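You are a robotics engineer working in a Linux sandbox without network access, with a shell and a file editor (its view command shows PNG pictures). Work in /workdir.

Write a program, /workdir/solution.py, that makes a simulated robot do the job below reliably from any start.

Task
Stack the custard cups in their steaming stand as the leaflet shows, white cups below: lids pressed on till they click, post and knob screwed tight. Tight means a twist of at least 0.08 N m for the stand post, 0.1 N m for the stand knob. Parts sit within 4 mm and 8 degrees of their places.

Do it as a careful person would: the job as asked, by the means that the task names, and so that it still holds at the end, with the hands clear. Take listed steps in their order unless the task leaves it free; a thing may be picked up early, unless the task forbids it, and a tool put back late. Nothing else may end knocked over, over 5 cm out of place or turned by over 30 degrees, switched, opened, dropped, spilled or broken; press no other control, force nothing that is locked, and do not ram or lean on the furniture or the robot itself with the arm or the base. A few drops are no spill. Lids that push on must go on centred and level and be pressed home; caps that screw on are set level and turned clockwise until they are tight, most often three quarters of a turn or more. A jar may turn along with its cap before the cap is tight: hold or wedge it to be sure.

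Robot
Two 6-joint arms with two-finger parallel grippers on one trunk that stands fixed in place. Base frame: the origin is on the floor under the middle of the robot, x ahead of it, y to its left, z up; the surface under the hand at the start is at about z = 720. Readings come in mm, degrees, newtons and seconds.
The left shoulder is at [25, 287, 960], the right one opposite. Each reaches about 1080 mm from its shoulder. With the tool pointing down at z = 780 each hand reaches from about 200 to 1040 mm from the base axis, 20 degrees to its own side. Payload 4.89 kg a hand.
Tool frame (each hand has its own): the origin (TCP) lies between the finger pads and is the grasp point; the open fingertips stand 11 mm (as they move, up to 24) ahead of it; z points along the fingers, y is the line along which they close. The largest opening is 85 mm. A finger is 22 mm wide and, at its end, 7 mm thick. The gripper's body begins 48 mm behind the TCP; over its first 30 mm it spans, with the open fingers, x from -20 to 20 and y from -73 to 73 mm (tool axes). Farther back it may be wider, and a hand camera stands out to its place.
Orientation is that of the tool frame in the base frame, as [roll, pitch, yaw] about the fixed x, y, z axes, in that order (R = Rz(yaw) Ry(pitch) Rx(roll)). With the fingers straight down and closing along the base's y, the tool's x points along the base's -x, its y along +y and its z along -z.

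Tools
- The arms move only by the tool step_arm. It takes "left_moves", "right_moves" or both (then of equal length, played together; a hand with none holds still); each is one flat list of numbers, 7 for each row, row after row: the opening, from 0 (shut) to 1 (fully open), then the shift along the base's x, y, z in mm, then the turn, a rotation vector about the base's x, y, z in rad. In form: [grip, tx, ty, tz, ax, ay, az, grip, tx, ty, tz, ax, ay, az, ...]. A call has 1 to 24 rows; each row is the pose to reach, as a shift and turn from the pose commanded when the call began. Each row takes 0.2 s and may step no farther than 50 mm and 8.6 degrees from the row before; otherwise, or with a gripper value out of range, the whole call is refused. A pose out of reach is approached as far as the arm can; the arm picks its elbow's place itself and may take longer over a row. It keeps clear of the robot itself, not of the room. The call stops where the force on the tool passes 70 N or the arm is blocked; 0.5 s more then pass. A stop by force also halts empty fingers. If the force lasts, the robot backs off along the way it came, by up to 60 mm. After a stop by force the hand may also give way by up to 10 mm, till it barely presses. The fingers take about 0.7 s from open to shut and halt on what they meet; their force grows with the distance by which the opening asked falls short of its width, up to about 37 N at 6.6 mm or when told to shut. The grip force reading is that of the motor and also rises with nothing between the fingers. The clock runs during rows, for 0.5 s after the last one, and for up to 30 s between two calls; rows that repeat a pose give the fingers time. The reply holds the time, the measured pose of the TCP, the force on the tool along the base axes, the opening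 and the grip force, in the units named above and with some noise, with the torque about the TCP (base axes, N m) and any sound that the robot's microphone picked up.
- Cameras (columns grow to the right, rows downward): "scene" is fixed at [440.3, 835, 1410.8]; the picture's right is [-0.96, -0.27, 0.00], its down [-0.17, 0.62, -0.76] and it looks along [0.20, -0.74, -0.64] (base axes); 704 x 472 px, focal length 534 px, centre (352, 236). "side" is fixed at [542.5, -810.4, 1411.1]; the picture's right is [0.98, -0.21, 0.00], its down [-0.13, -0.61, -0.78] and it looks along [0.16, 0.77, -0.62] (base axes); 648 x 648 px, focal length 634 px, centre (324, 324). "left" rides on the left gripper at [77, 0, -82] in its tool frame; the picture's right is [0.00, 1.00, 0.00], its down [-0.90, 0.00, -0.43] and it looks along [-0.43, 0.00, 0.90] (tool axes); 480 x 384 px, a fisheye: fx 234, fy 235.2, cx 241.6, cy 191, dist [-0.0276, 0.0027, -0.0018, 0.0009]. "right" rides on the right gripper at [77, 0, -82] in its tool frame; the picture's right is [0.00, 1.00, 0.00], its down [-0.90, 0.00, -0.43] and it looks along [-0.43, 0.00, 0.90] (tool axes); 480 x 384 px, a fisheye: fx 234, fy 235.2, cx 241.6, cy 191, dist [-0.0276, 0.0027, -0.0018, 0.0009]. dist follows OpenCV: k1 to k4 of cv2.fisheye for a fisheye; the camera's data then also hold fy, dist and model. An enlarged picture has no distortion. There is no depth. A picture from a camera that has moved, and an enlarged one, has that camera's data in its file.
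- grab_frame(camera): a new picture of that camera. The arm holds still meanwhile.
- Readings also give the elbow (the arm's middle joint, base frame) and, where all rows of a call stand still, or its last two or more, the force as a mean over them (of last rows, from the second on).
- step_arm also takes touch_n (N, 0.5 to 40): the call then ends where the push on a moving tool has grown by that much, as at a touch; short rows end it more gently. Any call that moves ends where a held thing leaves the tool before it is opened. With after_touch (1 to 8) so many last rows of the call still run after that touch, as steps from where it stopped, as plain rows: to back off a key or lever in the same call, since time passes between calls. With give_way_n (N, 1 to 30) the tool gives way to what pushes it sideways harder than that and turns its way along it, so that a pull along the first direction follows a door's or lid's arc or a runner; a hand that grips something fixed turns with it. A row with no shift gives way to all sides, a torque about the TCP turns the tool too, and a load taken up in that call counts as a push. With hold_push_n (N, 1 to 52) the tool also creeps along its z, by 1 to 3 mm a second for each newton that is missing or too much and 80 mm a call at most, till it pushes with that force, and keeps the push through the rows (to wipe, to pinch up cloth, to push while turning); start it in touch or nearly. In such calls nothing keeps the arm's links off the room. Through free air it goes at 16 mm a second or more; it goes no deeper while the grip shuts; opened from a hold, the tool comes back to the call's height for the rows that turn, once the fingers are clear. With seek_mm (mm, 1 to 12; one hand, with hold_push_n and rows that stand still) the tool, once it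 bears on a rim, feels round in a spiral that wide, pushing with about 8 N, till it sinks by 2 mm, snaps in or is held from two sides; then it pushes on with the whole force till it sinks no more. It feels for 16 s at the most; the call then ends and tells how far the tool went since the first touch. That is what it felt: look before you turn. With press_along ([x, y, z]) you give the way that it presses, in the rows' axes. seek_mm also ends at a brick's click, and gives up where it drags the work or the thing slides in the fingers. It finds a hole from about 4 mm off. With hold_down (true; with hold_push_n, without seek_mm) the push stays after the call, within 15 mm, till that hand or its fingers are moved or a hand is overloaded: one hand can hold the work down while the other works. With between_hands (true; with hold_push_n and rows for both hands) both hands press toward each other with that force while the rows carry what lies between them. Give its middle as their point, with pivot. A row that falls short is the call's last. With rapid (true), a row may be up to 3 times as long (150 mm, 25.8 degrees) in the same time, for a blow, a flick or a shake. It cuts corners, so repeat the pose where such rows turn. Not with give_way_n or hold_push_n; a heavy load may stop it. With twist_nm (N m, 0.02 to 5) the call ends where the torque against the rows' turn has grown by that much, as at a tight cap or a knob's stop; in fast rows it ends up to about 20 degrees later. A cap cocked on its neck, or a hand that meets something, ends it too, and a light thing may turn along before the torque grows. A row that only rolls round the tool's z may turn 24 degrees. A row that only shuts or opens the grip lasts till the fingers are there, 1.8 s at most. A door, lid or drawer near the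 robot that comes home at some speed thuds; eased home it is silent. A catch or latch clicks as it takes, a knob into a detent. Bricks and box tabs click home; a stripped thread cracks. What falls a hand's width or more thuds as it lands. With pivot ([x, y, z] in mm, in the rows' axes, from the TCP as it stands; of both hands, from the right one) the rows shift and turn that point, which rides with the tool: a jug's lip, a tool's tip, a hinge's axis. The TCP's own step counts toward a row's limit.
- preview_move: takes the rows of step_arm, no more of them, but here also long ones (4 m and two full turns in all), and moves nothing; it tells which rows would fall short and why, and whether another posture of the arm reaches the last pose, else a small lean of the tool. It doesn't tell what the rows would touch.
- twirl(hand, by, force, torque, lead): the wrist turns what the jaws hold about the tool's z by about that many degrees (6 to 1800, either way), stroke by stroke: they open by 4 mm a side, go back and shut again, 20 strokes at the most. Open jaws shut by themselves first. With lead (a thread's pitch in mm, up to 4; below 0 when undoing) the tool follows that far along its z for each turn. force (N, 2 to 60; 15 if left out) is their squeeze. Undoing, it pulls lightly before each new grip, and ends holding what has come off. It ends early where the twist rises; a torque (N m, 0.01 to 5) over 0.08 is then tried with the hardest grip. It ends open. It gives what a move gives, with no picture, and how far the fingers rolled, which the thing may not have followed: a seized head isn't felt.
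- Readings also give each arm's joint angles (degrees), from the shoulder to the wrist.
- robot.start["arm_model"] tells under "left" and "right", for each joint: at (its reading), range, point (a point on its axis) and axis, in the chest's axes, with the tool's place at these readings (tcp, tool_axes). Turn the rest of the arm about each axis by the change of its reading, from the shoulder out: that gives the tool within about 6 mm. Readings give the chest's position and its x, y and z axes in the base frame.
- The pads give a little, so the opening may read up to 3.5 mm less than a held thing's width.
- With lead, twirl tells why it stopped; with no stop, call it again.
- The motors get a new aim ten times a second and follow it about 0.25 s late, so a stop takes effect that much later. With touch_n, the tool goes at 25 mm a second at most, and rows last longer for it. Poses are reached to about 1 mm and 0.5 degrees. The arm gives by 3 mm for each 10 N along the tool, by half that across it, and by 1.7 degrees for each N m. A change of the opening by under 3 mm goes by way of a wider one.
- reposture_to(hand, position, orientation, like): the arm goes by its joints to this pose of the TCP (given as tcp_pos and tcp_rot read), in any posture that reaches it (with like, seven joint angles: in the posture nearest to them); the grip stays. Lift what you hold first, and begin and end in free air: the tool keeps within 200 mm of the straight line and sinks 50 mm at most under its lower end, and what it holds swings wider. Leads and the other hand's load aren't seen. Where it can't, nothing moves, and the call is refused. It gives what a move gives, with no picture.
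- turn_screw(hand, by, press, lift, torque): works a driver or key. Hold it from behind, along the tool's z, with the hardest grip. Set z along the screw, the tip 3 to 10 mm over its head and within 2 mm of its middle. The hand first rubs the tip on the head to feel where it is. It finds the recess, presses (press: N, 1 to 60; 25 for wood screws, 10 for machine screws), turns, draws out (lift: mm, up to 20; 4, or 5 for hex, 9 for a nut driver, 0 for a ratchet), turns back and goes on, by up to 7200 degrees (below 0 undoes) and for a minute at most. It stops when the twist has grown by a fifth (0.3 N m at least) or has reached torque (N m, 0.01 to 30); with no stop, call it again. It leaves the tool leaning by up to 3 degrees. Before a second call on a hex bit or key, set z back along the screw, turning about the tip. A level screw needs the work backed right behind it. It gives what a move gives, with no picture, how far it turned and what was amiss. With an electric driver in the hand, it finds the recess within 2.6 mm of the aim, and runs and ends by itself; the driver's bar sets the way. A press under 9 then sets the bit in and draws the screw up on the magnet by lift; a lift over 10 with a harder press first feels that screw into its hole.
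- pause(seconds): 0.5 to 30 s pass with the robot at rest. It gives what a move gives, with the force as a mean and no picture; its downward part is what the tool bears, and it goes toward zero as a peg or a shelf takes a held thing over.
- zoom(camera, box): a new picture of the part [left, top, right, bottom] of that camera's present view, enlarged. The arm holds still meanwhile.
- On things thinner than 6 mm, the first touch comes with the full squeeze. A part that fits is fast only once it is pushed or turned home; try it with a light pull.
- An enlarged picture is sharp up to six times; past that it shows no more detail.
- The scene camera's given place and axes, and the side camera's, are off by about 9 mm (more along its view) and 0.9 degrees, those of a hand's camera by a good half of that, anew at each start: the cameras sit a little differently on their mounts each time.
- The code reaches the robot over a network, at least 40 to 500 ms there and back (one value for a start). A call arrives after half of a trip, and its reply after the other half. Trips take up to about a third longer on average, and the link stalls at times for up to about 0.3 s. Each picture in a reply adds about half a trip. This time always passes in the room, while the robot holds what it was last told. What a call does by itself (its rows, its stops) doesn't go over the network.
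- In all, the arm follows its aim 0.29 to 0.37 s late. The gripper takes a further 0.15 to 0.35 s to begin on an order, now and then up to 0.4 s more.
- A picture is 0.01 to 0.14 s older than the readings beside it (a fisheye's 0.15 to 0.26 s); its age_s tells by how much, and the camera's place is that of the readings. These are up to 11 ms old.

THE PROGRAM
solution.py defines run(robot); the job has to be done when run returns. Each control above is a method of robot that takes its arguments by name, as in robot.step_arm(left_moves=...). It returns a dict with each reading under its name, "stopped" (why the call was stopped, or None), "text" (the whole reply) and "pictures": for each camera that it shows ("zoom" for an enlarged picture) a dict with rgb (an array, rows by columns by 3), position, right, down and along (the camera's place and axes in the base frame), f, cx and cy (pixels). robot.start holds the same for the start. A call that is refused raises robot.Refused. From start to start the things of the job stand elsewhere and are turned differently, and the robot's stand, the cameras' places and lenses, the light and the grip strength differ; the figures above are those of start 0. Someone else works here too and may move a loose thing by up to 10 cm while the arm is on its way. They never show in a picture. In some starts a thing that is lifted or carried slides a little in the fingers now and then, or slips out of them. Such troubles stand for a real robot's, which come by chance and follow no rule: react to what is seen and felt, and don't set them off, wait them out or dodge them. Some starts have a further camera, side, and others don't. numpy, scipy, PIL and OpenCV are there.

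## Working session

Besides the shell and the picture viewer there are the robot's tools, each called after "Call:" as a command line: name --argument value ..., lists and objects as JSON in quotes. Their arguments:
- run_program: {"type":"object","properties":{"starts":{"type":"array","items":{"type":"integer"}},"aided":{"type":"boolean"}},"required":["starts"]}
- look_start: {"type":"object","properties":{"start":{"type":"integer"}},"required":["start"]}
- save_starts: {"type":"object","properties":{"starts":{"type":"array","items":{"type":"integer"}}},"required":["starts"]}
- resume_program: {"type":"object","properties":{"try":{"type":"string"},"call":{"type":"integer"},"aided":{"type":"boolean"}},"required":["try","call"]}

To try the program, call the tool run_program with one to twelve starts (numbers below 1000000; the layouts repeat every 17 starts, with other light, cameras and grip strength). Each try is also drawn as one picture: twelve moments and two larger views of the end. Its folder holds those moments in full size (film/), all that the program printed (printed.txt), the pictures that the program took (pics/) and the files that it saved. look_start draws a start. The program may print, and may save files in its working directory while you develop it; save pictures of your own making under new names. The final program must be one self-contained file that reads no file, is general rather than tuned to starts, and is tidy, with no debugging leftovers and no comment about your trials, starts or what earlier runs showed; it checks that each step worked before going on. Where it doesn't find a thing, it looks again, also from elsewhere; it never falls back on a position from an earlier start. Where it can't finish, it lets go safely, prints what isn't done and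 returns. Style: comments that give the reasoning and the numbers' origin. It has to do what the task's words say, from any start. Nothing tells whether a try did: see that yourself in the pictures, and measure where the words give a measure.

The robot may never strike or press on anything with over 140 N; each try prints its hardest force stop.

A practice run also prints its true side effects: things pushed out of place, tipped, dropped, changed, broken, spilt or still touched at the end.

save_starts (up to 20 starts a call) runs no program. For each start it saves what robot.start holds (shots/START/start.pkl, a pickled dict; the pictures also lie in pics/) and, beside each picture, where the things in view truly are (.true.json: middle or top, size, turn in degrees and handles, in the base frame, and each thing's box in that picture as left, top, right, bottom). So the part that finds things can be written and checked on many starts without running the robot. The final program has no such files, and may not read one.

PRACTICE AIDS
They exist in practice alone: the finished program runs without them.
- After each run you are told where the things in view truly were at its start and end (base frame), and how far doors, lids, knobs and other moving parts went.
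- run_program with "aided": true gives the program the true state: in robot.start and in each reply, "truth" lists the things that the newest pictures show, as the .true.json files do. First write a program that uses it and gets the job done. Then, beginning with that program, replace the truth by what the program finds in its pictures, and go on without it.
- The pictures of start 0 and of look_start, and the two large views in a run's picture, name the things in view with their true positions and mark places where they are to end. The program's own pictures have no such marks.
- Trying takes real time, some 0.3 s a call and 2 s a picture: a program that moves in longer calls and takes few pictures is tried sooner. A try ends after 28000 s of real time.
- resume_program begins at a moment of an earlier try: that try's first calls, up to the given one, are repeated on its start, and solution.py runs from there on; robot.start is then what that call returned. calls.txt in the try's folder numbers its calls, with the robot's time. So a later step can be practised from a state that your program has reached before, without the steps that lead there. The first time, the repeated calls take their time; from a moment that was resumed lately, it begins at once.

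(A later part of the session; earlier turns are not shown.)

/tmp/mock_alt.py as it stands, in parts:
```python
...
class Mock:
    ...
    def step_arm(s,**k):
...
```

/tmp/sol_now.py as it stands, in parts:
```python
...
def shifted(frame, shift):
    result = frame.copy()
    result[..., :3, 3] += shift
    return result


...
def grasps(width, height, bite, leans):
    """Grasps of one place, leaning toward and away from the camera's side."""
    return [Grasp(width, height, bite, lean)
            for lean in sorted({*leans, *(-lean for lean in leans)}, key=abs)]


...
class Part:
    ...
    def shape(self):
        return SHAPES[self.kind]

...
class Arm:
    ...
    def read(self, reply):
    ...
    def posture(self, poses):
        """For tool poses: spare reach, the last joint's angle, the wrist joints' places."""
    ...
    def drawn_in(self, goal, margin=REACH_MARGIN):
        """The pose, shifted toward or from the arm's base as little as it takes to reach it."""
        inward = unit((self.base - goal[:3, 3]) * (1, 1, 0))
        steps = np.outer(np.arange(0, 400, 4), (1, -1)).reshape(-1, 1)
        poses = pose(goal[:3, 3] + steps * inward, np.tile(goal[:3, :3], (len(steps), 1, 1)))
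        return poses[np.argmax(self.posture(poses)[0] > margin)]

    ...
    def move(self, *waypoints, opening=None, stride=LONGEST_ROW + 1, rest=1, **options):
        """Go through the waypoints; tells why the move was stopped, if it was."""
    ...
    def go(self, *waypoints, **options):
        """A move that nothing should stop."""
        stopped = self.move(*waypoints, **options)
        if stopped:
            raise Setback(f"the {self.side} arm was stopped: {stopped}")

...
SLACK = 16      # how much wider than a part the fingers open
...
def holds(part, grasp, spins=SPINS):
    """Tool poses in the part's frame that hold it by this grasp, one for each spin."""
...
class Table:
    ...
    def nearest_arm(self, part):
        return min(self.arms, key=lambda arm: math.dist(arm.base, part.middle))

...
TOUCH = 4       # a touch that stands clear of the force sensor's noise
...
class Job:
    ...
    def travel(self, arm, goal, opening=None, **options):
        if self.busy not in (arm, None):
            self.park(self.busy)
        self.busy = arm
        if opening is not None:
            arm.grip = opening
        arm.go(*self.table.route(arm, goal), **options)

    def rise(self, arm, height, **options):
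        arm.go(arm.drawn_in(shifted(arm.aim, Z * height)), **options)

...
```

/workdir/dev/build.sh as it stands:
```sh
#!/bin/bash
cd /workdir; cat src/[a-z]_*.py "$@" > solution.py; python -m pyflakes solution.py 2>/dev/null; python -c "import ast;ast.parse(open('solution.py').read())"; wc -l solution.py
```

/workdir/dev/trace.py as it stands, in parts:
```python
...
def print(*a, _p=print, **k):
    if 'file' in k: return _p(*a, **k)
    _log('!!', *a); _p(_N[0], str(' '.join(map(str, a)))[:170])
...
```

```bash
cd /workdir && sed -n 300,580p src/g_job.py; cat dev/trace.py
```

```text
        self.rise(arm, rise)

    def set_down(self, arm):
        """Lower the load and let it go; the touch tells when, however it sits in the fingers."""
        arm.move(shifted(arm.aim, Z * (TABLE - 10 - arm.load.bottom)), touch_n=TOUCH)
        self.release(arm, 50)

    def take(self, candidates, goal, rise):
        """Pick up the handiest of the candidates for this goal, by way of free spots if need be."""
        for _ in range(10):
            plans = [self.table.plan(part, goal, rise) for part in candidates]
            stop, plan = None, min(filter(None, plans), key=lambda plan: plan.cost, default=None)
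            if plan is None:
                self.doubted = candidates[0]
                stop, plan = self.table.relay(candidates[0], goal, rise)
            if self.close_in(plan):
                arm = plan.arm
                self.grip(plan)
                if arm.move(shifted(arm.aim, Z * 30), touch_n=8):   # no part weighs over 3 N
                    arm.load = None
                    raise Setback(f"the {plan.part.name} is stuck")
                if stop is None:
                    return arm
                spin = self.table.landing(arm, stop, 40)
                self.travel(arm, self.over(arm, stop @ spin, 40))
                self.set_down(arm)
        raise Setback(f"the {candidates[0].name} could not be picked up")

    # ---- the steps of the leaflet

    def next_place(self):
        """The part that carries the next one, the place for that, and from how high it is guided.

        The heights are those at which the parts sit when they are home.
        """
        kind = ORDER[len(self.stack)].split()[-1]
        foot, post, tier = self.stack[0], self.stack[:2][-1], self.top_tier()
        if kind == "post":
            return foot, foot.pose @ pose(Z * 16.1), 12
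        if kind == "cup":
            return tier[0], tier[0].pose @ pose(SEATS[3 - len(tier)] + Z * PLATE), 9
        if kind == "lid":
            return tier[-3], tier[-3].pose @ pose(Z * 34), 8
        if kind == "knob":
            return post, post.pose @ pose(Z * 130), 13
        if tier:    # it rests on the tube of the tier below; the leaflet has the rings in line
            height, facing = tier[0].pose[2, 3] + tier[0].shape.height, bearing(tier[0].pose[:3, 0])
        else:       # one ring faces the robot; that keeps the others from being behind the post
            height, facing = post.pose[2, 3], 180
        goal = pose((*post.pose[:2, 3], height), turn(Z, facing))
        return post, goal, post.pose[2, 3] + post.shape.height - height

    def draw_foot_near(self):
        """Slide the foot toward the nearer arm if that can hardly reach over it upright."""
        foot, arm = self.stack[0], self.table.nearest_arm(self.stack[0])

        def spare(shift):       # with the fingers round the knob
            return arm.posture(pointing((*(foot.middle + shift)[:2], BOARD + 185)))[0]

        # At most 40 mm, so that it stays within the 5 cm that the task allows.
        shifts = np.vstack([circle(radius, 24) for radius in range(5, 41, 5)])
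        rim = foot.pose[:3, 3] + circle(foot.shape.radius, 60)
        shifts = shifts[self.table.gaps(rim + shifts[:, None], foot) > 4]
        if spare(0) > 25 or not len(shifts):
            return
        shift = max(shifts, key=lambda shift: min(spare(shift), 35) - np.linalg.norm(shift) / 20)
        for _ in range(3):
            plan = self.table.plan(foot, shifted(foot.pose, shift), 30)
            if plan and self.close_in(plan):
                self.grip(plan)
                plan.arm.go(shifted(plan.arm.aim, shift), stride=6)
                self.release(plan.arm, 60)
                foot.pose = pose((*foot.pose[:2, 3], BOARD))
                return

    def seat(self, arm, goal, guided):
        """Lower the load onto its place and press it home; tells whether it went."""
        part, arm.clicked = arm.load, False
        arm.go(self.over(arm, goal, guided + 5))
        above = self.lower(arm, goal)
        if part.kind == "lid":
            self.press(arm, 12)     # much more would slide the fingers down its smooth side
            if arm.clicked:
                self.fast.add(part)
            return arm.clicked or part.pose[2, 3] - goal[2, 3] < 3
        if part.kind in THREADS:    # it sinks to where the threads meet
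            engaged = goal[2, 3] + THREADS[part.kind] + 3
            self.press(arm, 8)
            if part.pose[2, 3] > engaged:
                self.press(arm, 8, seek_mm=3)
            return part.pose[2, 3] < engaged
        if above > 3 and part.kind != "cup":    # it has caught on the post's end
            self.press(arm, 8, seek_mm=3)
            goal = pose((*part.pose[:2, 3], goal[2, 3]), goal[:3, :3])
            above = self.lower(arm, goal)
        if above < 3 and part.kind == "tier":   # it may have turned in the fingers on the way
            self.sight_load(arm)
            if abs(bearing(part.pose[:3, 0] @ goal[:3, :3])) > 2.5:
                arm.go(self.over(arm, goal, 2))
                above = self.lower(arm, goal)
        return above < 3

    def settle(self, part, goal):
        """Take a part that was seen in its place as level there; a cup has play in its ring."""
        spot = (part.pose if part.kind == "cup" else goal)[:2, 3]
        twist = bearing(part.pose[:3, 0]) if part.kind in TWISTS else 0
        part.pose = pose((*spot, goal[2, 3]), turn(Z, twist))

    def check(self, arm, part, goal, proud):
        """See that the part, now let go, sits in its place or at most `proud` above it."""
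        seen = Part(part.kind, shifted(goal, Z * proud))
        view = arm.look([seen], 10)
        locate(seen, [view], 5, set(self.stack) - {part})
        if not in_place(seen, goal, proud, view):
            raise Setback(f"the {part.name} does not sit in its place")
        part.pose = seen.pose
        self.settle(part, goal)

    def stack_next(self):
        name, foot = ORDER[len(self.stack)], self.stack[0]
        candidates = [part for part in self.table.loose if part.name == name]
        if not candidates:
            finish, _, kind = name.rpartition(" ")
            return self.hunt(Part(kind, foot.pose, finish))
        support, goal, guided = self.next_place()
        rise = guided + 25
        # One that has fallen onto the stand is in the way of the others.
        arm = self.take([part for part in candidates if overlap(part, foot)] or candidates,
                        goal, rise)
        part = arm.load
        for _ in range(3):
            spin = self.table.landing(arm, goal, rise)
            hover = arm.drawn_in(self.over(arm, goal @ spin, guided + 35))
            wanted = [support] if part.kind == "lid" else self.stack    # a lid hides its own cup
            self.travel(arm, self.table.lookout(arm, hover, wanted))
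            self.sight_stand(arm, support)
            if not np.allclose(arm.pose, hover, atol=5):
                self.travel(arm, hover)
            self.sight_load(arm)
            goal = self.next_place()[1]
            if self.seat(arm, goal @ spin, guided):
                break
            arm.go(shifted(arm.aim, Z * (goal[2, 3] + rise - part.pose[2, 3])), stride=15)
        else:
            raise Setback(f"the {name} would not go into its place")
        self.release(arm, guided + 55)
        self.check(arm, part, goal, THREADS.get(part.kind, 0))
        self.table.loose.remove(part)
        self.stack.append(part)

    def press_lid(self, lid):
        """Press with the shut fingers on a lid that was not heard to click."""
        plan = self.table.plan(lid, lid.pose, 30, grasps(0, lid.shape.height, 0, (0, 10, 20)))
        if plan is None:
            raise Setback(f"no arm can press on the {lid.name}")
        arm, self.doubted = plan.arm, lid
        self.travel(arm, arm.drawn_in(shifted(plan.tool, Z * 30)), opening=0)
        if not arm.move(shifted(plan.tool, Z * 12), shifted(plan.tool, Z * -4), touch_n=TOUCH):
            raise Setback(f"the {lid.name} is not on its cup")
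        arm.clicked = False
        for force in (25, 40):      # silence after both means that it had clicked already
            if not arm.clicked:
                self.press(arm, force)
        self.rise(arm, 60, opening=WIDEST * 0.8)
        self.check(arm, lid, lid.pose, 0)
        self.fast.add(lid)

    def screw(self, part):
        """Turn the post or the knob clockwise until the wrist feels it tight."""
        arm, grasp, self.doubted = self.table.nearest_arm(part), part.shape.grasps[0], part
        tools = holds(part, grasp)
        hold = shifted(tools[abs(arm.posture(part.pose @ tools)[1]).argmin()],
                       Z * THREADS[part.kind] / 2)
        self.travel(arm, arm.drawn_in(shifted(part.pose @ hold, Z * 75)),
                    opening=grasp.width + SLACK)
        self.sight_stand(arm, part)
        tool = part.pose @ hold
        arm.go(shifted(tool, Z * (part.shape.height - grasp.height + grasp.bite + 8)))
        if arm.move(tool, touch_n=TOUCH):
            raise Setback(f"the fingers met something on their way round the {part.name}")
        for _ in range(5):      # one call makes two or three turns
            stopped = arm.read(self.robot.twirl(hand=arm.side, by=1800, force=20,
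                                                torque=TORQUES[part.kind], lead=PITCH))
            if stopped:
                break
        arm.go(opening=grasp.width + SLACK)
        self.rise(arm, 70)
        if "twist" not in str(stopped):
            raise Setback(f"the {part.name} did not come tight")
        self.check(arm, part, part.pose, 0)
        self.fast.add(part)

    # ---- the whole

    def free_hand(self):
        """After a setback: put back what the hand holds, and get it out from among the parts."""
        arm = self.busy
        if arm is None:
            return
        self.table.mishaps.append(arm.pose)
        if arm.load and arm.load.kind != "foot":
            with suppress(Setback):     # with no way back, it goes down where it is
                self.rise(arm, 30, stride=15)
                self.travel(arm, arm.drawn_in(shifted(arm.source, Z * 60)))
        if arm.load:
            self.set_down(arm)
        else:
            arm.go(opening=arm.opening + 10, rest=2)
            self.rise(arm, 50)

    def recover(self):
        """Find out how things stand after a setback."""
        self.free_hand()
        part, self.doubted = self.doubted, None
        if not self.ready or part is None:
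            return
        if part.kind == "foot":
            return self.find_stand()
        (self.stack if part in self.stack else self.table.loose).remove(part)
        self.hunt(part)

    def prepare(self):
        for arm in self.arms:
            self.park(arm)
        self.survey()
        for arm in sorted(self.arms, key=lambda arm: arm is not self.busy):
            if not arm.calibrated:
                self.calibrate(arm)
        self.chart()
        self.draw_foot_near()
        self.ready = True

    def undone(self):
        """The steps that remain, in their order."""
        verbs = {"post": "screw tight", "knob": "screw tight", "lid": "press home"}
        return ([f"{verbs[part.kind]} the {part.name}" for part in self.stack
                 if part.kind in verbs and part not in self.fast]
                + [f"stack the {name}" for name in ORDER[max(len(self.stack), 1):]])

    def proceed(self):
        if not self.ready:
            self.prepare()
        while self.undone():
            top, self.doubted = self.stack[-1], None
            if top.kind in THREADS and top not in self.fast:
                self.screw(top)
            elif top.kind == "lid" and top not in self.fast:
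                self.press_lid(top)
            else:
                self.stack_next()

    def work(self):
        troubles, setbacks = (Setback, self.robot.Refused), []
        while self.undone() and setbacks.count(len(self.stack)) < PATIENCE:
            try:
                if setbacks:
                    self.recover()
                self.proceed()
            except troubles as setback:
                setbacks.append(len(self.stack))
                print(f"Setback with {len(self.stack)} parts stacked: {setback}")
        if self.undone():
            print("Not done:", ", ".join(self.undone()))
            with suppress(*troubles):
                self.free_hand()
        if self.busy:
            with suppress(*troubles):
                self.park(self.busy)


def run(robot):
    Job(robot).work()


# ================= development tracing (not part of the final program)
import pickle, time, traceback, os
cv2.setNumThreads(1)
np.set_printoptions(precision=1, suppress=True, linewidth=200)
_T = open('trace.txt', 'w'); _N = [0, 0.0]; _JOB = [None]
def _log(*a): print(f'{_N[0]:4d} {_N[1]:6.1f}', *a, file=_T, flush=True)
class _Spy:
    def __init__(s, robot): s._r = robot; s.start = robot.start; s.Refused = robot.Refused
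    def __getattr__(s, name):
        f = getattr(s._r, name)
        def call(**k):
            r = f(**k); _N[0] += 1; _N[1] = r.get('clock', _N[1])
            if name == 'zoom': return r
            side = 'left' if 'left_moves' in k else 'right' if 'right_moves' in k else k.get('hand', 'left')
            rows = k.get(side + '_moves'); opt = {a: b for a, b in k.items() if 'moves' not in a and a != 'press_along'}
            extra = {a: b for a, b in r.items() if not a.startswith('stopped') and a not in ('text', 'pictures', 'clock', 'stopped', 'truth', 'chest position', 'chest axes') and not a.startswith(('left_', 'right_', 'left j', 'right j'))}
            _log('   ', name, side[0], f'{len(rows)//7}r g{rows[-7]*85:.0f}' if rows else '', opt or '', np.array(r[side + '_tcp_pos']), 'F', np.array(r.get(side + '_mean force', r[side + '_ft_force'])), 'T', r[side + '_wrist_torque'], 'o', r[side + '_opening'], r[side + '_gripper_force'], (r['stopped'] or '').replace('the force on the tool changed by as much as was asked', 'TOUCH').split('; the commanded')[0], extra or '')
            if 'click' in r['text'] or 'sound' in r['text']: _log('     TEXT', ' | '.join(l for l in r['text'].split('\n') if not l.startswith(('left', 'right', 'chest', 'clock')))[:500])
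            return r
        return call
def _short(x):
    if isinstance(x, Part): return f'{x.name}@{x.pose[:3,3]}t{tilt(x.pose):.1f}y{bearing(x.pose[:3,0]):.1f}q{x.quality:.2f}'
    if isinstance(x, Arm): return x.side
    if isinstance(x, Plan): return f'plan({x.arm.side},{_short(x.part)},{x.grasp.lean},{x.spin:.0f},{x.cost:.1f})'
    if isinstance(x, np.ndarray): return str(x[:3, 3]) if x.shape == (4, 4) else str(x)
    if isinstance(x, (list, tuple)): return '[' + ','.join(map(_short, x)) + ']'
    if isinstance(x, float): return f'{x:.2f}'
    return str(x)
def _wrap(name):
    f = getattr(Job, name)
    def g(self, *a, **k):
        _log('>', name, *map(_short, a)); r = f(self, *a, **k)
        if name in ('survey', 'chart'): _log('<', name, _short(self.table.parts))
        elif name == 'calibrate': _log('<', name, (a[0].mount - MOUNT)[:3, 3])
        elif r is not None: _log('<', name, _short(r))
        if name in ('stack_next', 'screw', 'prepare', 'press_lid'): _save(self)
        return r
    setattr(Job, name, g)
def _save(job):
    pickle.dump(dict(stack=[(p.kind, p.pose, p.finish) for p in job.stack], loose=[(p.kind, p.pose, p.finish) for p in job.table.loose], level=job.table.level, behind=job.table.behind,
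                     mounts=[a.mount for a in job.arms], busy=job.busy and job.busy.side, fast=[job.stack.index(p) for p in job.fast if p in job.stack], extra=getattr(job, '_extra', None)), open(f'state_{_N[0]:04d}.pkl', 'wb'))
for _n in [n for n, f in vars(Job).items() if callable(f) and n not in ('__init__', 'travel', 'next_place', 'work', 'sweep', 'press', 'release', 'park', 'proceed', 'rise', 'over', 'top_tier', 'undone', 'leads', 'overview', 'settle')]: _wrap(_n)
_fit0 = fit; _Q = [0]
_he0 = hand_eye
def hand_eye(views, lid):
    _Q[0] = 1; r = _he0(views, lid); _Q[0] = 0; _log("      hand_eye", r, _short(lid))
    for v in views: _draw(v, [lid], [])
    return r
def _draw(v, parts, others):
    im = v.lens['rgb'][:, :, ::-1].copy()
    for u in v.pixels(shown_outline(parts, v, others)[0]): cv2.circle(im, (int(u[0] * 16), int(u[1] * 16)), 14, (255, 0, 255), -1, cv2.LINE_AA, 4)
    cv2.imwrite(f'v{v.n:04d}.jpg', im)
def fit(parts, views, spread, frame=None, others=(), scales=THOROUGH):
    before = parts[0].pose; q = _fit0(parts, views, spread, frame, others, scales)
    v = views[-1] if views else None
    if v is not None and getattr(v, 'n', None) and not _Q[0] and (scales != FINE or max(spread) < 4):
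        _log('      fit', len(parts), len(views), _short(parts[0]), 'd', parts[0].pose[:3, 3] - before[:3, 3]); _draw(v, parts, others)
    return q
_seek0 = seek
def seek(part, views, reach, others):
    _Q[0] = 1; r = _seek0(part, views, reach, others); _Q[0] = 0
    _log('      seek', len(views), reach, _short(r), 'd', r.middle - part.middle); _draw(views[-1], [r], [o for o in others if o is not part])
    return r
_look0 = Arm.look
def _look(self, parts, margin):
    v = _look0(self, parts, margin); v.n = _N[0]
    pickle.dump(dict(side=self.side, lens={k: x for k, x in v.lens.items() if k != 'rgb'}, tool=v.tool, opening=v.opening, mount=self.mount, parts=[(p.kind, p.pose) for p in parts],
                     others=[(p.kind, p.pose) for p in _JOB[0].table.parts if p not in parts]), open(f'v{v.n:04d}.pkl', 'wb'))
    return v
Arm.look = _look
_init0 = Job.__init__
def _init(self, robot): _JOB[0] = self; _init0(self, robot)
Job.__init__ = _init
_run0 = run
def print(*a, _p=print, **k):
    if 'file' in k: return _p(*a, **k)
    _log('!!', *a); _p(_N[0], str(' '.join(map(str, a)))[:170])
def run(robot):
    try: _run0(_Spy(robot))
    except BaseException as e:
        _log(traceback.format_exc()); print('FAILED', _N, repr(e)[:200])
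    print('stacked', len(_JOB[0].stack), 'cpu', round(time.process_time()))
```

```bash
cd /workdir && ls runs/020_start139 | grep -v '^v0\|^state' ; grep -n "twirl" runs/020_start139/trace.txt | cut -c1-420; sed -n 75,80p runs/020_start139/calls.txt | cut -c1-200; cat dev/probe.py | head -40
```

```text
calls.txt
film
film.png
pics
printed.txt
solution.py
trace.txt
86:  76  299.8     twirl l  {'hand': 'left', 'by': 1800, 'force': 20, 'torque': 0.14, 'lead': 1.0} [874.8 107.3 848.9] F [-0.  0. -0.] T [0.02, -0.01, -0.01] o 24.6 0.1  {'fingers rolled': 1050.0, 'strokes': 7}
87:  77  321.2     twirl l  {'hand': 'left', 'by': 1800, 'force': 20, 'torque': 0.14, 'lead': 1.0} [874.7 107.6 849. ] F [0.  0.1 0.2] T [0.03, 0.01, 0.0] o 24.4 0.0 the twist at the wrist rose to the torque asked for {'fingers rolled': 9.0, 'strokes': 2}
798: 476 1409.2     twirl l  {'hand': 'left', 'by': 1800, 'force': 20, 'torque': 0.17, 'lead': 1.0} [874.7 107.3 913.3] F [-0.1  0.1  0.2] T [0.0, -0.01, -0.01] o 52.0 0.0  {'fingers rolled': 1050.0, 'strokes': 7}
799: 477 1475.8     twirl l  {'hand': 'left', 'by': 1800, 'force': 20, 'torque': 0.17, 'lead': 1.0} [875.4 107.4 911.6] F [-0.1 -0.  -0. ] T [-0.03, -0.04, 0.0] o 52.0 0.1  {'fingers rolled': 900.0, 'strokes': 6}
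800: 478 1514.0     twirl l  {'hand': 'left', 'by': 1800, 'force': 20, 'torque': 0.17, 'lead': 1.0} [875.  107.6 913. ] F [-0.1 -0.1 -0. ] T [0.02, 0.05, -0.03] o 52.0 0.0 the twist at the wrist rose to the torque asked for {'fingers rolled': 228.0, 'strokes': 4}
75 234.4 s step_arm
76 299.8 s twirl
77 321.2 s twirl
78 323.0 s step_arm
79 325.0 s step_arm
80 325.2 s zoom


# ---- dev probe: drop parts on purpose, photograph the leaflet
_travel0 = Job.travel; _DONE = set()
def _travel(self, arm, goal, opening=None, **options):
    key = arm.load and arm.load.name
    n = int(abs(self.robot.start['left_tcp_pos'][0] * 10)) % 3
    if key in ('post', 'tier', 'yellow lid', 'teal lid', 'cover', 'knob', 'brown cup') and key not in _DONE:
        _DONE.add(key); rows = self.table.route(arm, goal)
        share = (0.0, 0.3, 0.6, 0.85)[(n + len(_DONE)) % 4]
        if key == 'brown cup': share = min(share, 0.3)
        arm.go(*rows[:1 + int(share * len(rows))]); _log('INJECT', key, share, _short(arm.load))
        for g in (arm.grasp.width + 14, arm.grip):
            r = self.robot.step_arm(**{arm.side + '_moves': [g / 85, 0, 0, 0, 0, 0, 0] * 4})
        r['stopped'] = 'left the tool'; arm.read(r)
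    return _travel0(self, arm, goal, opening, **options)
Job.travel = _travel
_chart0 = Job.chart
def _chart(self):
    _chart0(self); foot = self.stack[0]; arm = self.table.nearest_arm(foot)
    self.travel(arm, arm.drawn_in(pointing(foot.middle + (-120, 0, 260), 0, 70)), opening=WIDEST)
    for i, box in enumerate(((0, 0, 480, 300), (60, 40, 260, 240), (220, 40, 420, 240))):
        cv2.imwrite(f'leaf{i}.jpg', arm.picture(box).lens['rgb'][:, :, ::-1])
Job.chart = _chart
```

```bash
cd /workdir && cp solution.py /tmp/solution_traced.py && cat > solution.py <<'EOF'
import numpy as np
def run(robot):
    side = 'left'
    o = robot.start[side + '_opening']
    def step(g, a, n=4):
        r = robot.step_arm(**{side + '_moves': [g / 85, 0, 0, 0, 0, 0, np.radians(a)] * n})
        return r
    r = robot.pause(seconds=2); print('free', r[side + '_wrist_torque'], r[side + '_tcp_rot'], [k for k in r if 'mean' in k])
    r = step(0, 0, 8); print('shut', r[side + '_opening'], r[side + '_wrist_torque'], r[side + '_tcp_rot'])
    for a in [0.3] * 10 + [0.6] * 6 + [2] * 6:
        r = step(0, a)
        ts = [r[side + '_wrist_torque'][2]] + [robot.pause(seconds=0.5)[side + '_wrist_torque'][2] for _ in range(2)]
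        print(f"{r[side + '_tcp_rot'][2]:.1f} Tz {np.mean(ts):.3f} {r['stopped'] or ''}")
EOF
```

```text
(no output)
```

Call:
resume_program --try "020_start139" --call 77

```text
start 139: the program ran to its end; ended at 420 s after 68 calls; force stops 0; side effects: custard post is still touched; picture: runs/021_start139/film.png
truly, at the start (base frame, mm): stand foot middle [875.0, 108.0, 742.0], turned -88.0 degrees; cup tier middle [875.0, 316.0, 756.0], turned -88.0 degrees; vanilla custard cup middle [734.0, 230.0, 749.0], turned 167.0 degrees; vanilla custard cup middle [846.0, 450.0, 749.0], turned 87.0 degrees; vanilla custard cup middle [738.0, 85.0, 749.0], turned -88.0 degrees; cup tier middle [873.0, -85.0, 756.0], turned -177.0 degrees; chocolate custard cup middle [734.0, -16.0, 749.0], turned -169.0 degrees; chocolate custard cup middle [821.0, -249.0, 749.0], turned -98.0 degrees; chocolate custard cup middle [851.0, -408.0, 741.0], turned -149.0 degrees; drip cover middle [698.0, 438.0, 737.0], turned -88.0 degrees; stand post middle [925.0, -261.0, 799.0], turned -88.0 degrees; cup lid middle [649.0, 267.0, 734.0], turned -88.0 degrees; cup lid middle [651.0, 175.0, 734.0], turned -88.0 degrees; cup lid middle [611.0, 76.0, 733.0], turned 43.0 degrees; cup lid middle [656.0, -20.0, 734.0], turned 81.0 degrees; cup lid middle [643.0, -146.0, 734.0], turned 24.0 degrees
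truly, at the end (base frame, mm): stand foot middle [875.0, 108.0, 742.0], turned -88.0 degrees; cup tier middle [875.0, 316.0, 756.0], turned -88.0 degrees; vanilla custard cup middle [734.0, 230.0, 749.0], turned 167.0 degrees; vanilla custard cup middle [846.0, 450.0, 749.0], turned 87.0 degrees; vanilla custard cup middle [738.0, 85.0, 749.0], turned -88.0 degrees; cup tier middle [874.0, -84.0, 756.0], turned -177.0 degrees; chocolate custard cup middle [734.0, -16.0, 749.0], turned -169.0 degrees; chocolate custard cup middle [821.0, -249.0, 749.0], turned -98.0 degrees; chocolate custard cup middle [851.0, -408.0, 741.0], turned -149.0 degrees; drip cover middle [698.0, 438.0, 737.0], turned -88.0 degrees; stand post middle [875.0, 108.0, 816.0], turned -36.0 degrees; cup lid middle [649.0, 267.0, 734.0], turned -88.0 degrees; cup lid middle [651.0, 175.0, 734.0], turned -88.0 degrees; cup lid middle [610.0, 77.0, 733.0], turned 43.0 degrees; cup lid middle [656.0, -20.0, 734.0], turned 81.0 degrees; cup lid middle [643.0, -146.0, 734.0], turned 24.0 degrees
free [0.01, 0.0, 0.0] [179.9, -0.1, 170.4] ['left_mean force', 'right_mean force']
shut 15.6 [0.02, -0.04, -0.04] [179.9, -0.1, 170.3]
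170.6 Tz -0.117 
170.9 Tz -0.120 
171.3 Tz -0.113 
171.4 Tz -0.033 
171.7 Tz -0.103 
172.1 Tz -0.127 
172.5 Tz -0.100 
172.6 Tz -0.073 
172.8 Tz -0.150 
173.2 Tz -0.097 
173.7 Tz -0.110 
174.6 Tz -0.117 
174.9 Tz -0.133 
175.7 Tz -0.120 
176.0 Tz -0.143 
176.9 Tz -0.133 
178.7 Tz -0.103 
-179.0 Tz -0.117 
-177.1 Tz -0.093 
-175.0 Tz -0.090 
-173.0 Tz -0.067 
-170.9 Tz 0.000
```

Call:
resume_program --try "020_start139" --call 478

```text
start 139: the program ran to its end; ended at 1383 s after 68 calls; force stops 3, the hardest at 118 N; side effects: none; picture: runs/022_start139/film.png
truly, at the start (base frame, mm): stand foot middle [875.0, 108.0, 742.0], turned -88.0 degrees; cup tier middle [875.0, 316.0, 756.0], turned -88.0 degrees; vanilla custard cup middle [734.0, 230.0, 749.0], turned 167.0 degrees; vanilla custard cup middle [846.0, 450.0, 749.0], turned 87.0 degrees; vanilla custard cup middle [738.0, 85.0, 749.0], turned -88.0 degrees; cup tier middle [873.0, -85.0, 756.0], turned -177.0 degrees; chocolate custard cup middle [734.0, -16.0, 749.0], turned -169.0 degrees; chocolate custard cup middle [821.0, -249.0, 749.0], turned -98.0 degrees; chocolate custard cup middle [851.0, -408.0, 741.0], turned -149.0 degrees; drip cover middle [698.0, 438.0, 737.0], turned -88.0 degrees; stand post middle [925.0, -261.0, 799.0], turned -88.0 degrees; cup lid middle [649.0, 267.0, 734.0], turned -88.0 degrees; cup lid middle [651.0, 175.0, 734.0], turned -88.0 degrees; cup lid middle [611.0, 76.0, 733.0], turned 43.0 degrees; cup lid middle [656.0, -20.0, 734.0], turned 81.0 degrees; cup lid middle [643.0, -146.0, 734.0], turned 24.0 degrees
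truly, at the end (base frame, mm): stand foot middle [875.0, 108.0, 742.0], turned -88.0 degrees; cup tier middle [874.0, 321.0, 756.0], turned -85.0 degrees; vanilla custard cup middle [734.0, 230.0, 749.0], turned 167.0 degrees; vanilla custard cup middle [846.0, 450.0, 749.0], turned 87.0 degrees; vanilla custard cup middle [738.0, 85.0, 749.0], turned -88.0 degrees; cup tier middle [874.0, -85.0, 756.0], turned -177.0 degrees; chocolate custard cup middle [736.0, -17.0, 749.0], turned -160.0 degrees; chocolate custard cup middle [974.0, -47.0, 750.0], turned 114.0 degrees; chocolate custard cup middle [837.0, -179.0, 751.0], turned -122.0 degrees; drip cover middle [698.0, 438.0, 737.0], turned -88.0 degrees; stand post middle [875.0, 108.0, 816.0], turned -53.0 degrees; cup lid middle [649.0, 267.0, 734.0], turned -88.0 degrees; cup lid middle [651.0, 175.0, 734.0], turned -88.0 degrees; cup lid middle [610.0, 76.0, 733.0], turned 43.0 degrees; cup lid middle [656.0, -20.0, 734.0], turned 81.0 degrees; cup lid middle [643.0, -146.0, 734.0], turned 24.0 degrees
free [0.01, 0.0, 0.0] [164.2, -12.4, 142.0] ['left_mean force', 'right_mean force']
shut 0.0 [0.03, -0.04, -0.02] [164.2, -12.4, 142.0]
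142.0 Tz 0.007 
142.5 Tz 0.003 
143.0 Tz -0.007 
143.0 Tz -0.013 
143.5 Tz -0.013 
143.5 Tz 0.000 
144.0 Tz 0.007 
144.5 Tz 0.017 
144.5 Tz 0.007 
145.0 Tz 0.010 
145.5 Tz -0.003 
146.0 Tz -0.003 
146.9 Tz -0.007 
147.4 Tz -0.023 
147.9 Tz -0.007 
148.4 Tz 0.000 
150.5 Tz -0.000 
152.6 Tz 0.020 
154.8 Tz -0.003 
156.4 Tz 0.007 
158.5 Tz -0.007 
160.7 Tz 0.017
```

```bash
cd /workdir && cat > dev/probe_tight.py <<'EOF'


# ---- dev probe: break-away twist of the knob at the very end
_screw0 = Job.screw
def _screw(self, part):
    _screw0(self, part)
    if part.kind != 'knob': return
    arm, grasp = self.table.nearest_arm(part), part.shape.grasps[0]
    tools = holds(part, grasp)
    tool = part.pose @ tools[abs(arm.posture(part.pose @ tools)[1]).argmin()]
    self.travel(arm, arm.drawn_in(shifted(tool, Z * 60)), opening=grasp.width + SLACK)
    arm.go(shifted(tool, Z * 20)); arm.move(tool, touch_n=TOUCH)
    side = arm.side
    def step(g, a, n=4): return self.robot.step_arm(**{side + '_moves': [g / 85, 0, 0, 0, 0, 0, np.radians(a)] * n})
    zero = np.mean([self.robot.pause(seconds=0.5)[side + '_wrist_torque'][2] for _ in range(8)])
    step(0, 0, 8); out = []
    for a in [-0.7] * 4 + [1.0] * 9 + [3] * 5:
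        r = step(0, a)
        ts = [r[side + '_wrist_torque'][2]] + [self.robot.pause(seconds=0.5)[side + '_wrist_torque'][2] for _ in range(3)]
        out.append(f"{np.mean(ts) - zero:.2f}")
    print('cw', *out[:4], 'ccw', *out[4:])
    arm.read(step(grasp.width + SLACK, 0, 5)); arm.grip = grasp.width + SLACK; self.rise(arm, 70)
Job.screw = _screw
EOF
dev/build.sh dev/trace.py dev/probe_tight.py
```

```text
1913 solution.py
```

Call:
run_program --starts '[137,141,142,144]'

```text
start 137: the program ran to its end; ended at 1691 s after 555 calls; force stops 0; side effects: none; picture: runs/023_start137/film.png
truly, at the start (base frame, mm): stand foot middle [828.0, 140.0, 742.0], turned -90.0 degrees; cup tier middle [833.0, 348.0, 756.0], turned -90.0 degrees; vanilla custard cup middle [687.0, 288.0, 749.0], turned 113.0 degrees; vanilla custard cup middle [690.0, 213.0, 749.0], turned -90.0 degrees; vanilla custard cup middle [690.0, 121.0, 749.0], turned -90.0 degrees; cup tier middle [848.0, -59.0, 756.0], turned 5.0 degrees; chocolate custard cup middle [690.0, -1.0, 749.0], turned -90.0 degrees; chocolate custard cup middle [690.0, -93.0, 749.0], turned -90.0 degrees; chocolate custard cup middle [614.0, -270.0, 749.0], turned -120.0 degrees; drip cover middle [660.0, 475.0, 737.0], turned -90.0 degrees; stand post middle [868.0, -230.0, 799.0], turned -90.0 degrees; cup lid middle [606.0, 305.0, 734.0], turned -90.0 degrees; cup lid middle [606.0, 213.0, 734.0], turned -90.0 degrees; cup lid middle [601.0, 87.0, 734.0], turned -112.0 degrees; cup lid middle [752.0, -243.0, 734.0], turned 98.0 degrees; cup lid middle [605.0, -55.0, 734.0], turned 105.0 degrees
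truly, at the end (base frame, mm): stand foot middle [827.0, 139.0, 742.0], turned -89.0 degrees; cup tier middle [827.0, 139.0, 828.0], turned -92.0 degrees; vanilla custard cup middle [773.0, 139.0, 769.0], turned 102.0 degrees; vanilla custard cup middle [853.0, 93.0, 769.0], turned -70.0 degrees; vanilla custard cup middle [853.0, 184.0, 769.0], turned -59.0 degrees; cup tier middle [827.0, 139.0, 772.0], turned 30.0 degrees; chocolate custard cup middle [851.0, 92.0, 825.0], turned -93.0 degrees; chocolate custard cup middle [855.0, 183.0, 825.0], turned -41.0 degrees; chocolate custard cup middle [774.0, 141.0, 825.0], turned -92.0 degrees; drip cover middle [827.0, 139.0, 865.0], turned -124.0 degrees; stand post middle [827.0, 139.0, 816.0], turned -56.0 degrees; cup lid middle [773.0, 139.0, 788.0], turned -54.0 degrees; cup lid middle [853.0, 93.0, 788.0], turned -90.0 degrees; cup lid middle [853.0, 184.0, 788.0], turned -80.0 degrees; cup lid middle [774.0, 141.0, 844.0], turned 132.0 degrees; cup lid middle [855.0, 183.0, 844.0], turned 156.0 degrees
191 Setback with 8 parts stacked: the yellow lid slipped out of the fingers
323 Setback with 15 parts stacked: the teal lid slipped out of the fingers
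396 Setback with 18 parts stacked: the knob does not sit in its place
552 cw 0.04 0.08 0.07 0.06 ccw -0.06 -0.07 -0.04 -0.07 -0.05 -0.06 -0.04 -0.06 -0.06 -0.06 -0.06 -0.05 -0.06 -0.04
555 stacked 18 cpu 283

start 141: the program ran to its end; ended at 1283 s after 489 calls; force stops 0; side effects: none; picture: runs/023_start141/film.png
truly, at the start (base frame, mm): stand foot middle [878.0, 140.0, 742.0], turned -90.0 degrees; cup tier middle [880.0, 446.0, 756.0], turned -89.0 degrees; vanilla custard cup middle [740.0, 305.0, 749.0], turned -90.0 degrees; vanilla custard cup middle [740.0, 213.0, 749.0], turned -90.0 degrees; vanilla custard cup middle [740.0, 121.0, 749.0], turned -90.0 degrees; cup tier middle [883.0, -68.0, 756.0], turned -90.0 degrees; chocolate custard cup middle [727.0, 15.0, 749.0], turned -107.0 degrees; chocolate custard cup middle [917.0, -336.0, 741.0], turned 48.0 degrees; chocolate custard cup middle [974.0, -203.0, 749.0], turned 1.0 degrees; drip cover middle [671.0, 457.0, 737.0], turned -65.0 degrees; stand post middle [918.0, -230.0, 799.0], turned -90.0 degrees; cup lid middle [656.0, 305.0, 734.0], turned -90.0 degrees; cup lid middle [656.0, 213.0, 734.0], turned -90.0 degrees; cup lid middle [656.0, 121.0, 734.0], turned -90.0 degrees; cup lid middle [639.0, 33.0, 734.0], turned -5.0 degrees; cup lid middle [656.0, -93.0, 734.0], turned -90.0 degrees
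truly, at the end (base frame, mm): stand foot middle [879.0, 139.0, 742.0], turned -89.0 degrees; cup tier middle [879.0, 139.0, 828.0], turned -90.0 degrees; vanilla custard cup middle [905.0, 184.0, 769.0], turned -69.0 degrees; vanilla custard cup middle [825.0, 139.0, 769.0], turned -79.0 degrees; vanilla custard cup middle [904.0, 94.0, 769.0], turned -99.0 degrees; cup tier middle [879.0, 139.0, 772.0], turned -90.0 degrees; chocolate custard cup middle [906.0, 184.0, 825.0], turned -67.0 degrees; chocolate custard cup middle [906.0, 93.0, 825.0], turned 128.0 degrees; chocolate custard cup middle [827.0, 139.0, 825.0], turned 21.0 degrees; drip cover middle [879.0, 139.0, 865.0], turned -93.0 degrees; stand post middle [879.0, 139.0, 816.0], turned -56.0 degrees; cup lid middle [825.0, 139.0, 788.0], turned -100.0 degrees; cup lid middle [904.0, 94.0, 788.0], turned -99.0 degrees; cup lid middle [905.0, 184.0, 788.0], turned -18.0 degrees; cup lid middle [827.0, 139.0, 844.0], turned 4.0 degrees; cup lid middle [906.0, 93.0, 844.0], turned -91.0 degrees
89 Setback with 2 parts stacked: the tier is not where it was seen
339 Setback with 16 parts stacked: the cover slipped out of the fingers
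486 cw 0.08 0.08 0.08 0.08 ccw -0.07 -0.04 -0.05 -0.04 -0.05 -0.03 -0.04 -0.02 -0.03 -0.05 -0.05 -0.03 -0.04 -0.03
489 stacked 18 cpu 208

start 142: the program ran to its end; ended at 1202 s after 473 calls; force stops 0; side effects: none; picture: runs/023_start142/film.png
truly, at the start (base frame, mm): stand foot middle [528.0, 190.0, 742.0], turned -90.0 degrees; cup tier middle [533.0, 398.0, 756.0], turned -90.0 degrees; vanilla custard cup middle [407.0, 353.0, 749.0], turned -92.0 degrees; vanilla custard cup middle [395.0, 428.0, 749.0], turned -5.0 degrees; vanilla custard cup middle [394.0, 197.0, 749.0], turned 93.0 degrees; cup tier middle [533.0, -18.0, 756.0], turned -90.0 degrees; chocolate custard cup middle [383.0, 103.0, 749.0], turned -2.0 degrees; chocolate custard cup middle [390.0, -43.0, 749.0], turned -90.0 degrees; chocolate custard cup middle [624.0, -156.0, 749.0], turned 1.0 degrees; drip cover middle [341.0, 558.0, 737.0], turned -1.0 degrees; stand post middle [568.0, -180.0, 799.0], turned -90.0 degrees; cup lid middle [273.0, 341.0, 734.0], turned 167.0 degrees; cup lid middle [306.0, 263.0, 734.0], turned -90.0 degrees; cup lid middle [293.0, 176.0, 734.0], turned -180.0 degrees; cup lid middle [265.0, 84.0, 734.0], turned 125.0 degrees; cup lid middle [301.0, -128.0, 734.0], turned 42.0 degrees
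truly, at the end (base frame, mm): stand foot middle [528.0, 190.0, 742.0], turned -90.0 degrees; cup tier middle [528.0, 190.0, 828.0], turned -91.0 degrees; vanilla custard cup middle [474.0, 190.0, 769.0], turned -111.0 degrees; vanilla custard cup middle [553.0, 145.0, 769.0], turned -74.0 degrees; vanilla custard cup middle [552.0, 236.0, 769.0], turned 124.0 degrees; cup tier middle [527.0, 190.0, 772.0], turned -89.0 degrees; chocolate custard cup middle [475.0, 190.0, 825.0], turned 18.0 degrees; chocolate custard cup middle [554.0, 142.0, 825.0], turned -71.0 degrees; chocolate custard cup middle [555.0, 234.0, 825.0], turned 29.0 degrees; drip cover middle [528.0, 190.0, 865.0], turned -102.0 degrees; stand post middle [528.0, 190.0, 816.0], turned -57.0 degrees; cup lid middle [474.0, 190.0, 788.0], turned 17.0 degrees; cup lid middle [553.0, 145.0, 788.0], turned -100.0 degrees; cup lid middle [552.0, 236.0, 788.0], turned 149.0 degrees; cup lid middle [475.0, 190.0, 844.0], turned 146.0 degrees; cup lid middle [555.0, 234.0, 844.0], turned 53.0 degrees
185 Setback with 8 parts stacked: the right arm was stopped: it fell short of its goal
470 cw 0.09 0.07 0.06 0.06 ccw -0.05 -0.05 -0.05 -0.03 -0.06 -0.05 -0.05 -0.04 -0.05 -0.05 -0.04 -0.04 -0.04 -0.07
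473 stacked 18 cpu 168

start 144: the program ran to its end; ended at 1317 s after 482 calls; force stops 0; side effects: none; picture: runs/023_start144/film.png
truly, at the start (base frame, mm): stand foot middle [828.0, 40.0, 742.0], turned -90.0 degrees; cup tier middle [833.0, 248.0, 756.0], turned -90.0 degrees; vanilla custard cup middle [698.0, 212.0, 749.0], turned 116.0 degrees; vanilla custard cup middle [678.0, 126.0, 749.0], turned -67.0 degrees; vanilla custard cup middle [673.0, -14.0, 749.0], turned 156.0 degrees; cup tier middle [833.0, -168.0, 756.0], turned -90.0 degrees; chocolate custard cup middle [690.0, -101.0, 749.0], turned -90.0 degrees; chocolate custard cup middle [778.0, -381.0, 749.0], turned -123.0 degrees; chocolate custard cup middle [559.0, -344.0, 747.0], turned 51.0 degrees; drip cover middle [660.0, 375.0, 737.0], turned -90.0 degrees; stand post middle [868.0, -330.0, 799.0], turned -90.0 degrees; cup lid middle [606.0, 205.0, 734.0], turned -90.0 degrees; cup lid middle [578.0, 103.0, 734.0], turned 73.0 degrees; cup lid middle [585.0, 13.0, 734.0], turned -7.0 degrees; cup lid middle [578.0, -76.0, 734.0], turned -83.0 degrees; cup lid middle [627.0, -180.0, 734.0], turned -33.0 degrees
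truly, at the end (base frame, mm): stand foot middle [828.0, 40.0, 742.0], turned -90.0 degrees; cup tier middle [829.0, 40.0, 828.0], turned -92.0 degrees; vanilla custard cup middle [856.0, 85.0, 769.0], turned 146.0 degrees; vanilla custard cup middle [856.0, -5.0, 769.0], turned -17.0 degrees; vanilla custard cup middle [776.0, 41.0, 769.0], turned 177.0 degrees; cup tier middle [829.0, 40.0, 772.0], turned -90.0 degrees; chocolate custard cup middle [856.0, 85.0, 825.0], turned -42.0 degrees; chocolate custard cup middle [853.0, -6.0, 825.0], turned -134.0 degrees; chocolate custard cup middle [777.0, 41.0, 825.0], turned 77.0 degrees; drip cover middle [829.0, 39.0, 865.0], turned -111.0 degrees; stand post middle [828.0, 40.0, 816.0], turned -67.0 degrees; cup lid middle [776.0, 41.0, 788.0], turned 7.0 degrees; cup lid middle [856.0, 85.0, 788.0], turned 124.0 degrees; cup lid middle [856.0, -5.0, 788.0], turned 42.0 degrees; cup lid middle [853.0, -6.0, 844.0], turned -84.0 degrees; cup lid middle [856.0, 85.0, 844.0], turned 27.0 degrees
478 cw 0.08 0.05 0.07 0.08 ccw -0.07 -0.06 -0.06 -0.04 -0.01 -0.04 -0.04 -0.04 -0.04 -0.02 -0.03 -0.04 -0.05 -0.03
482 stacked 18 cpu 172
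```

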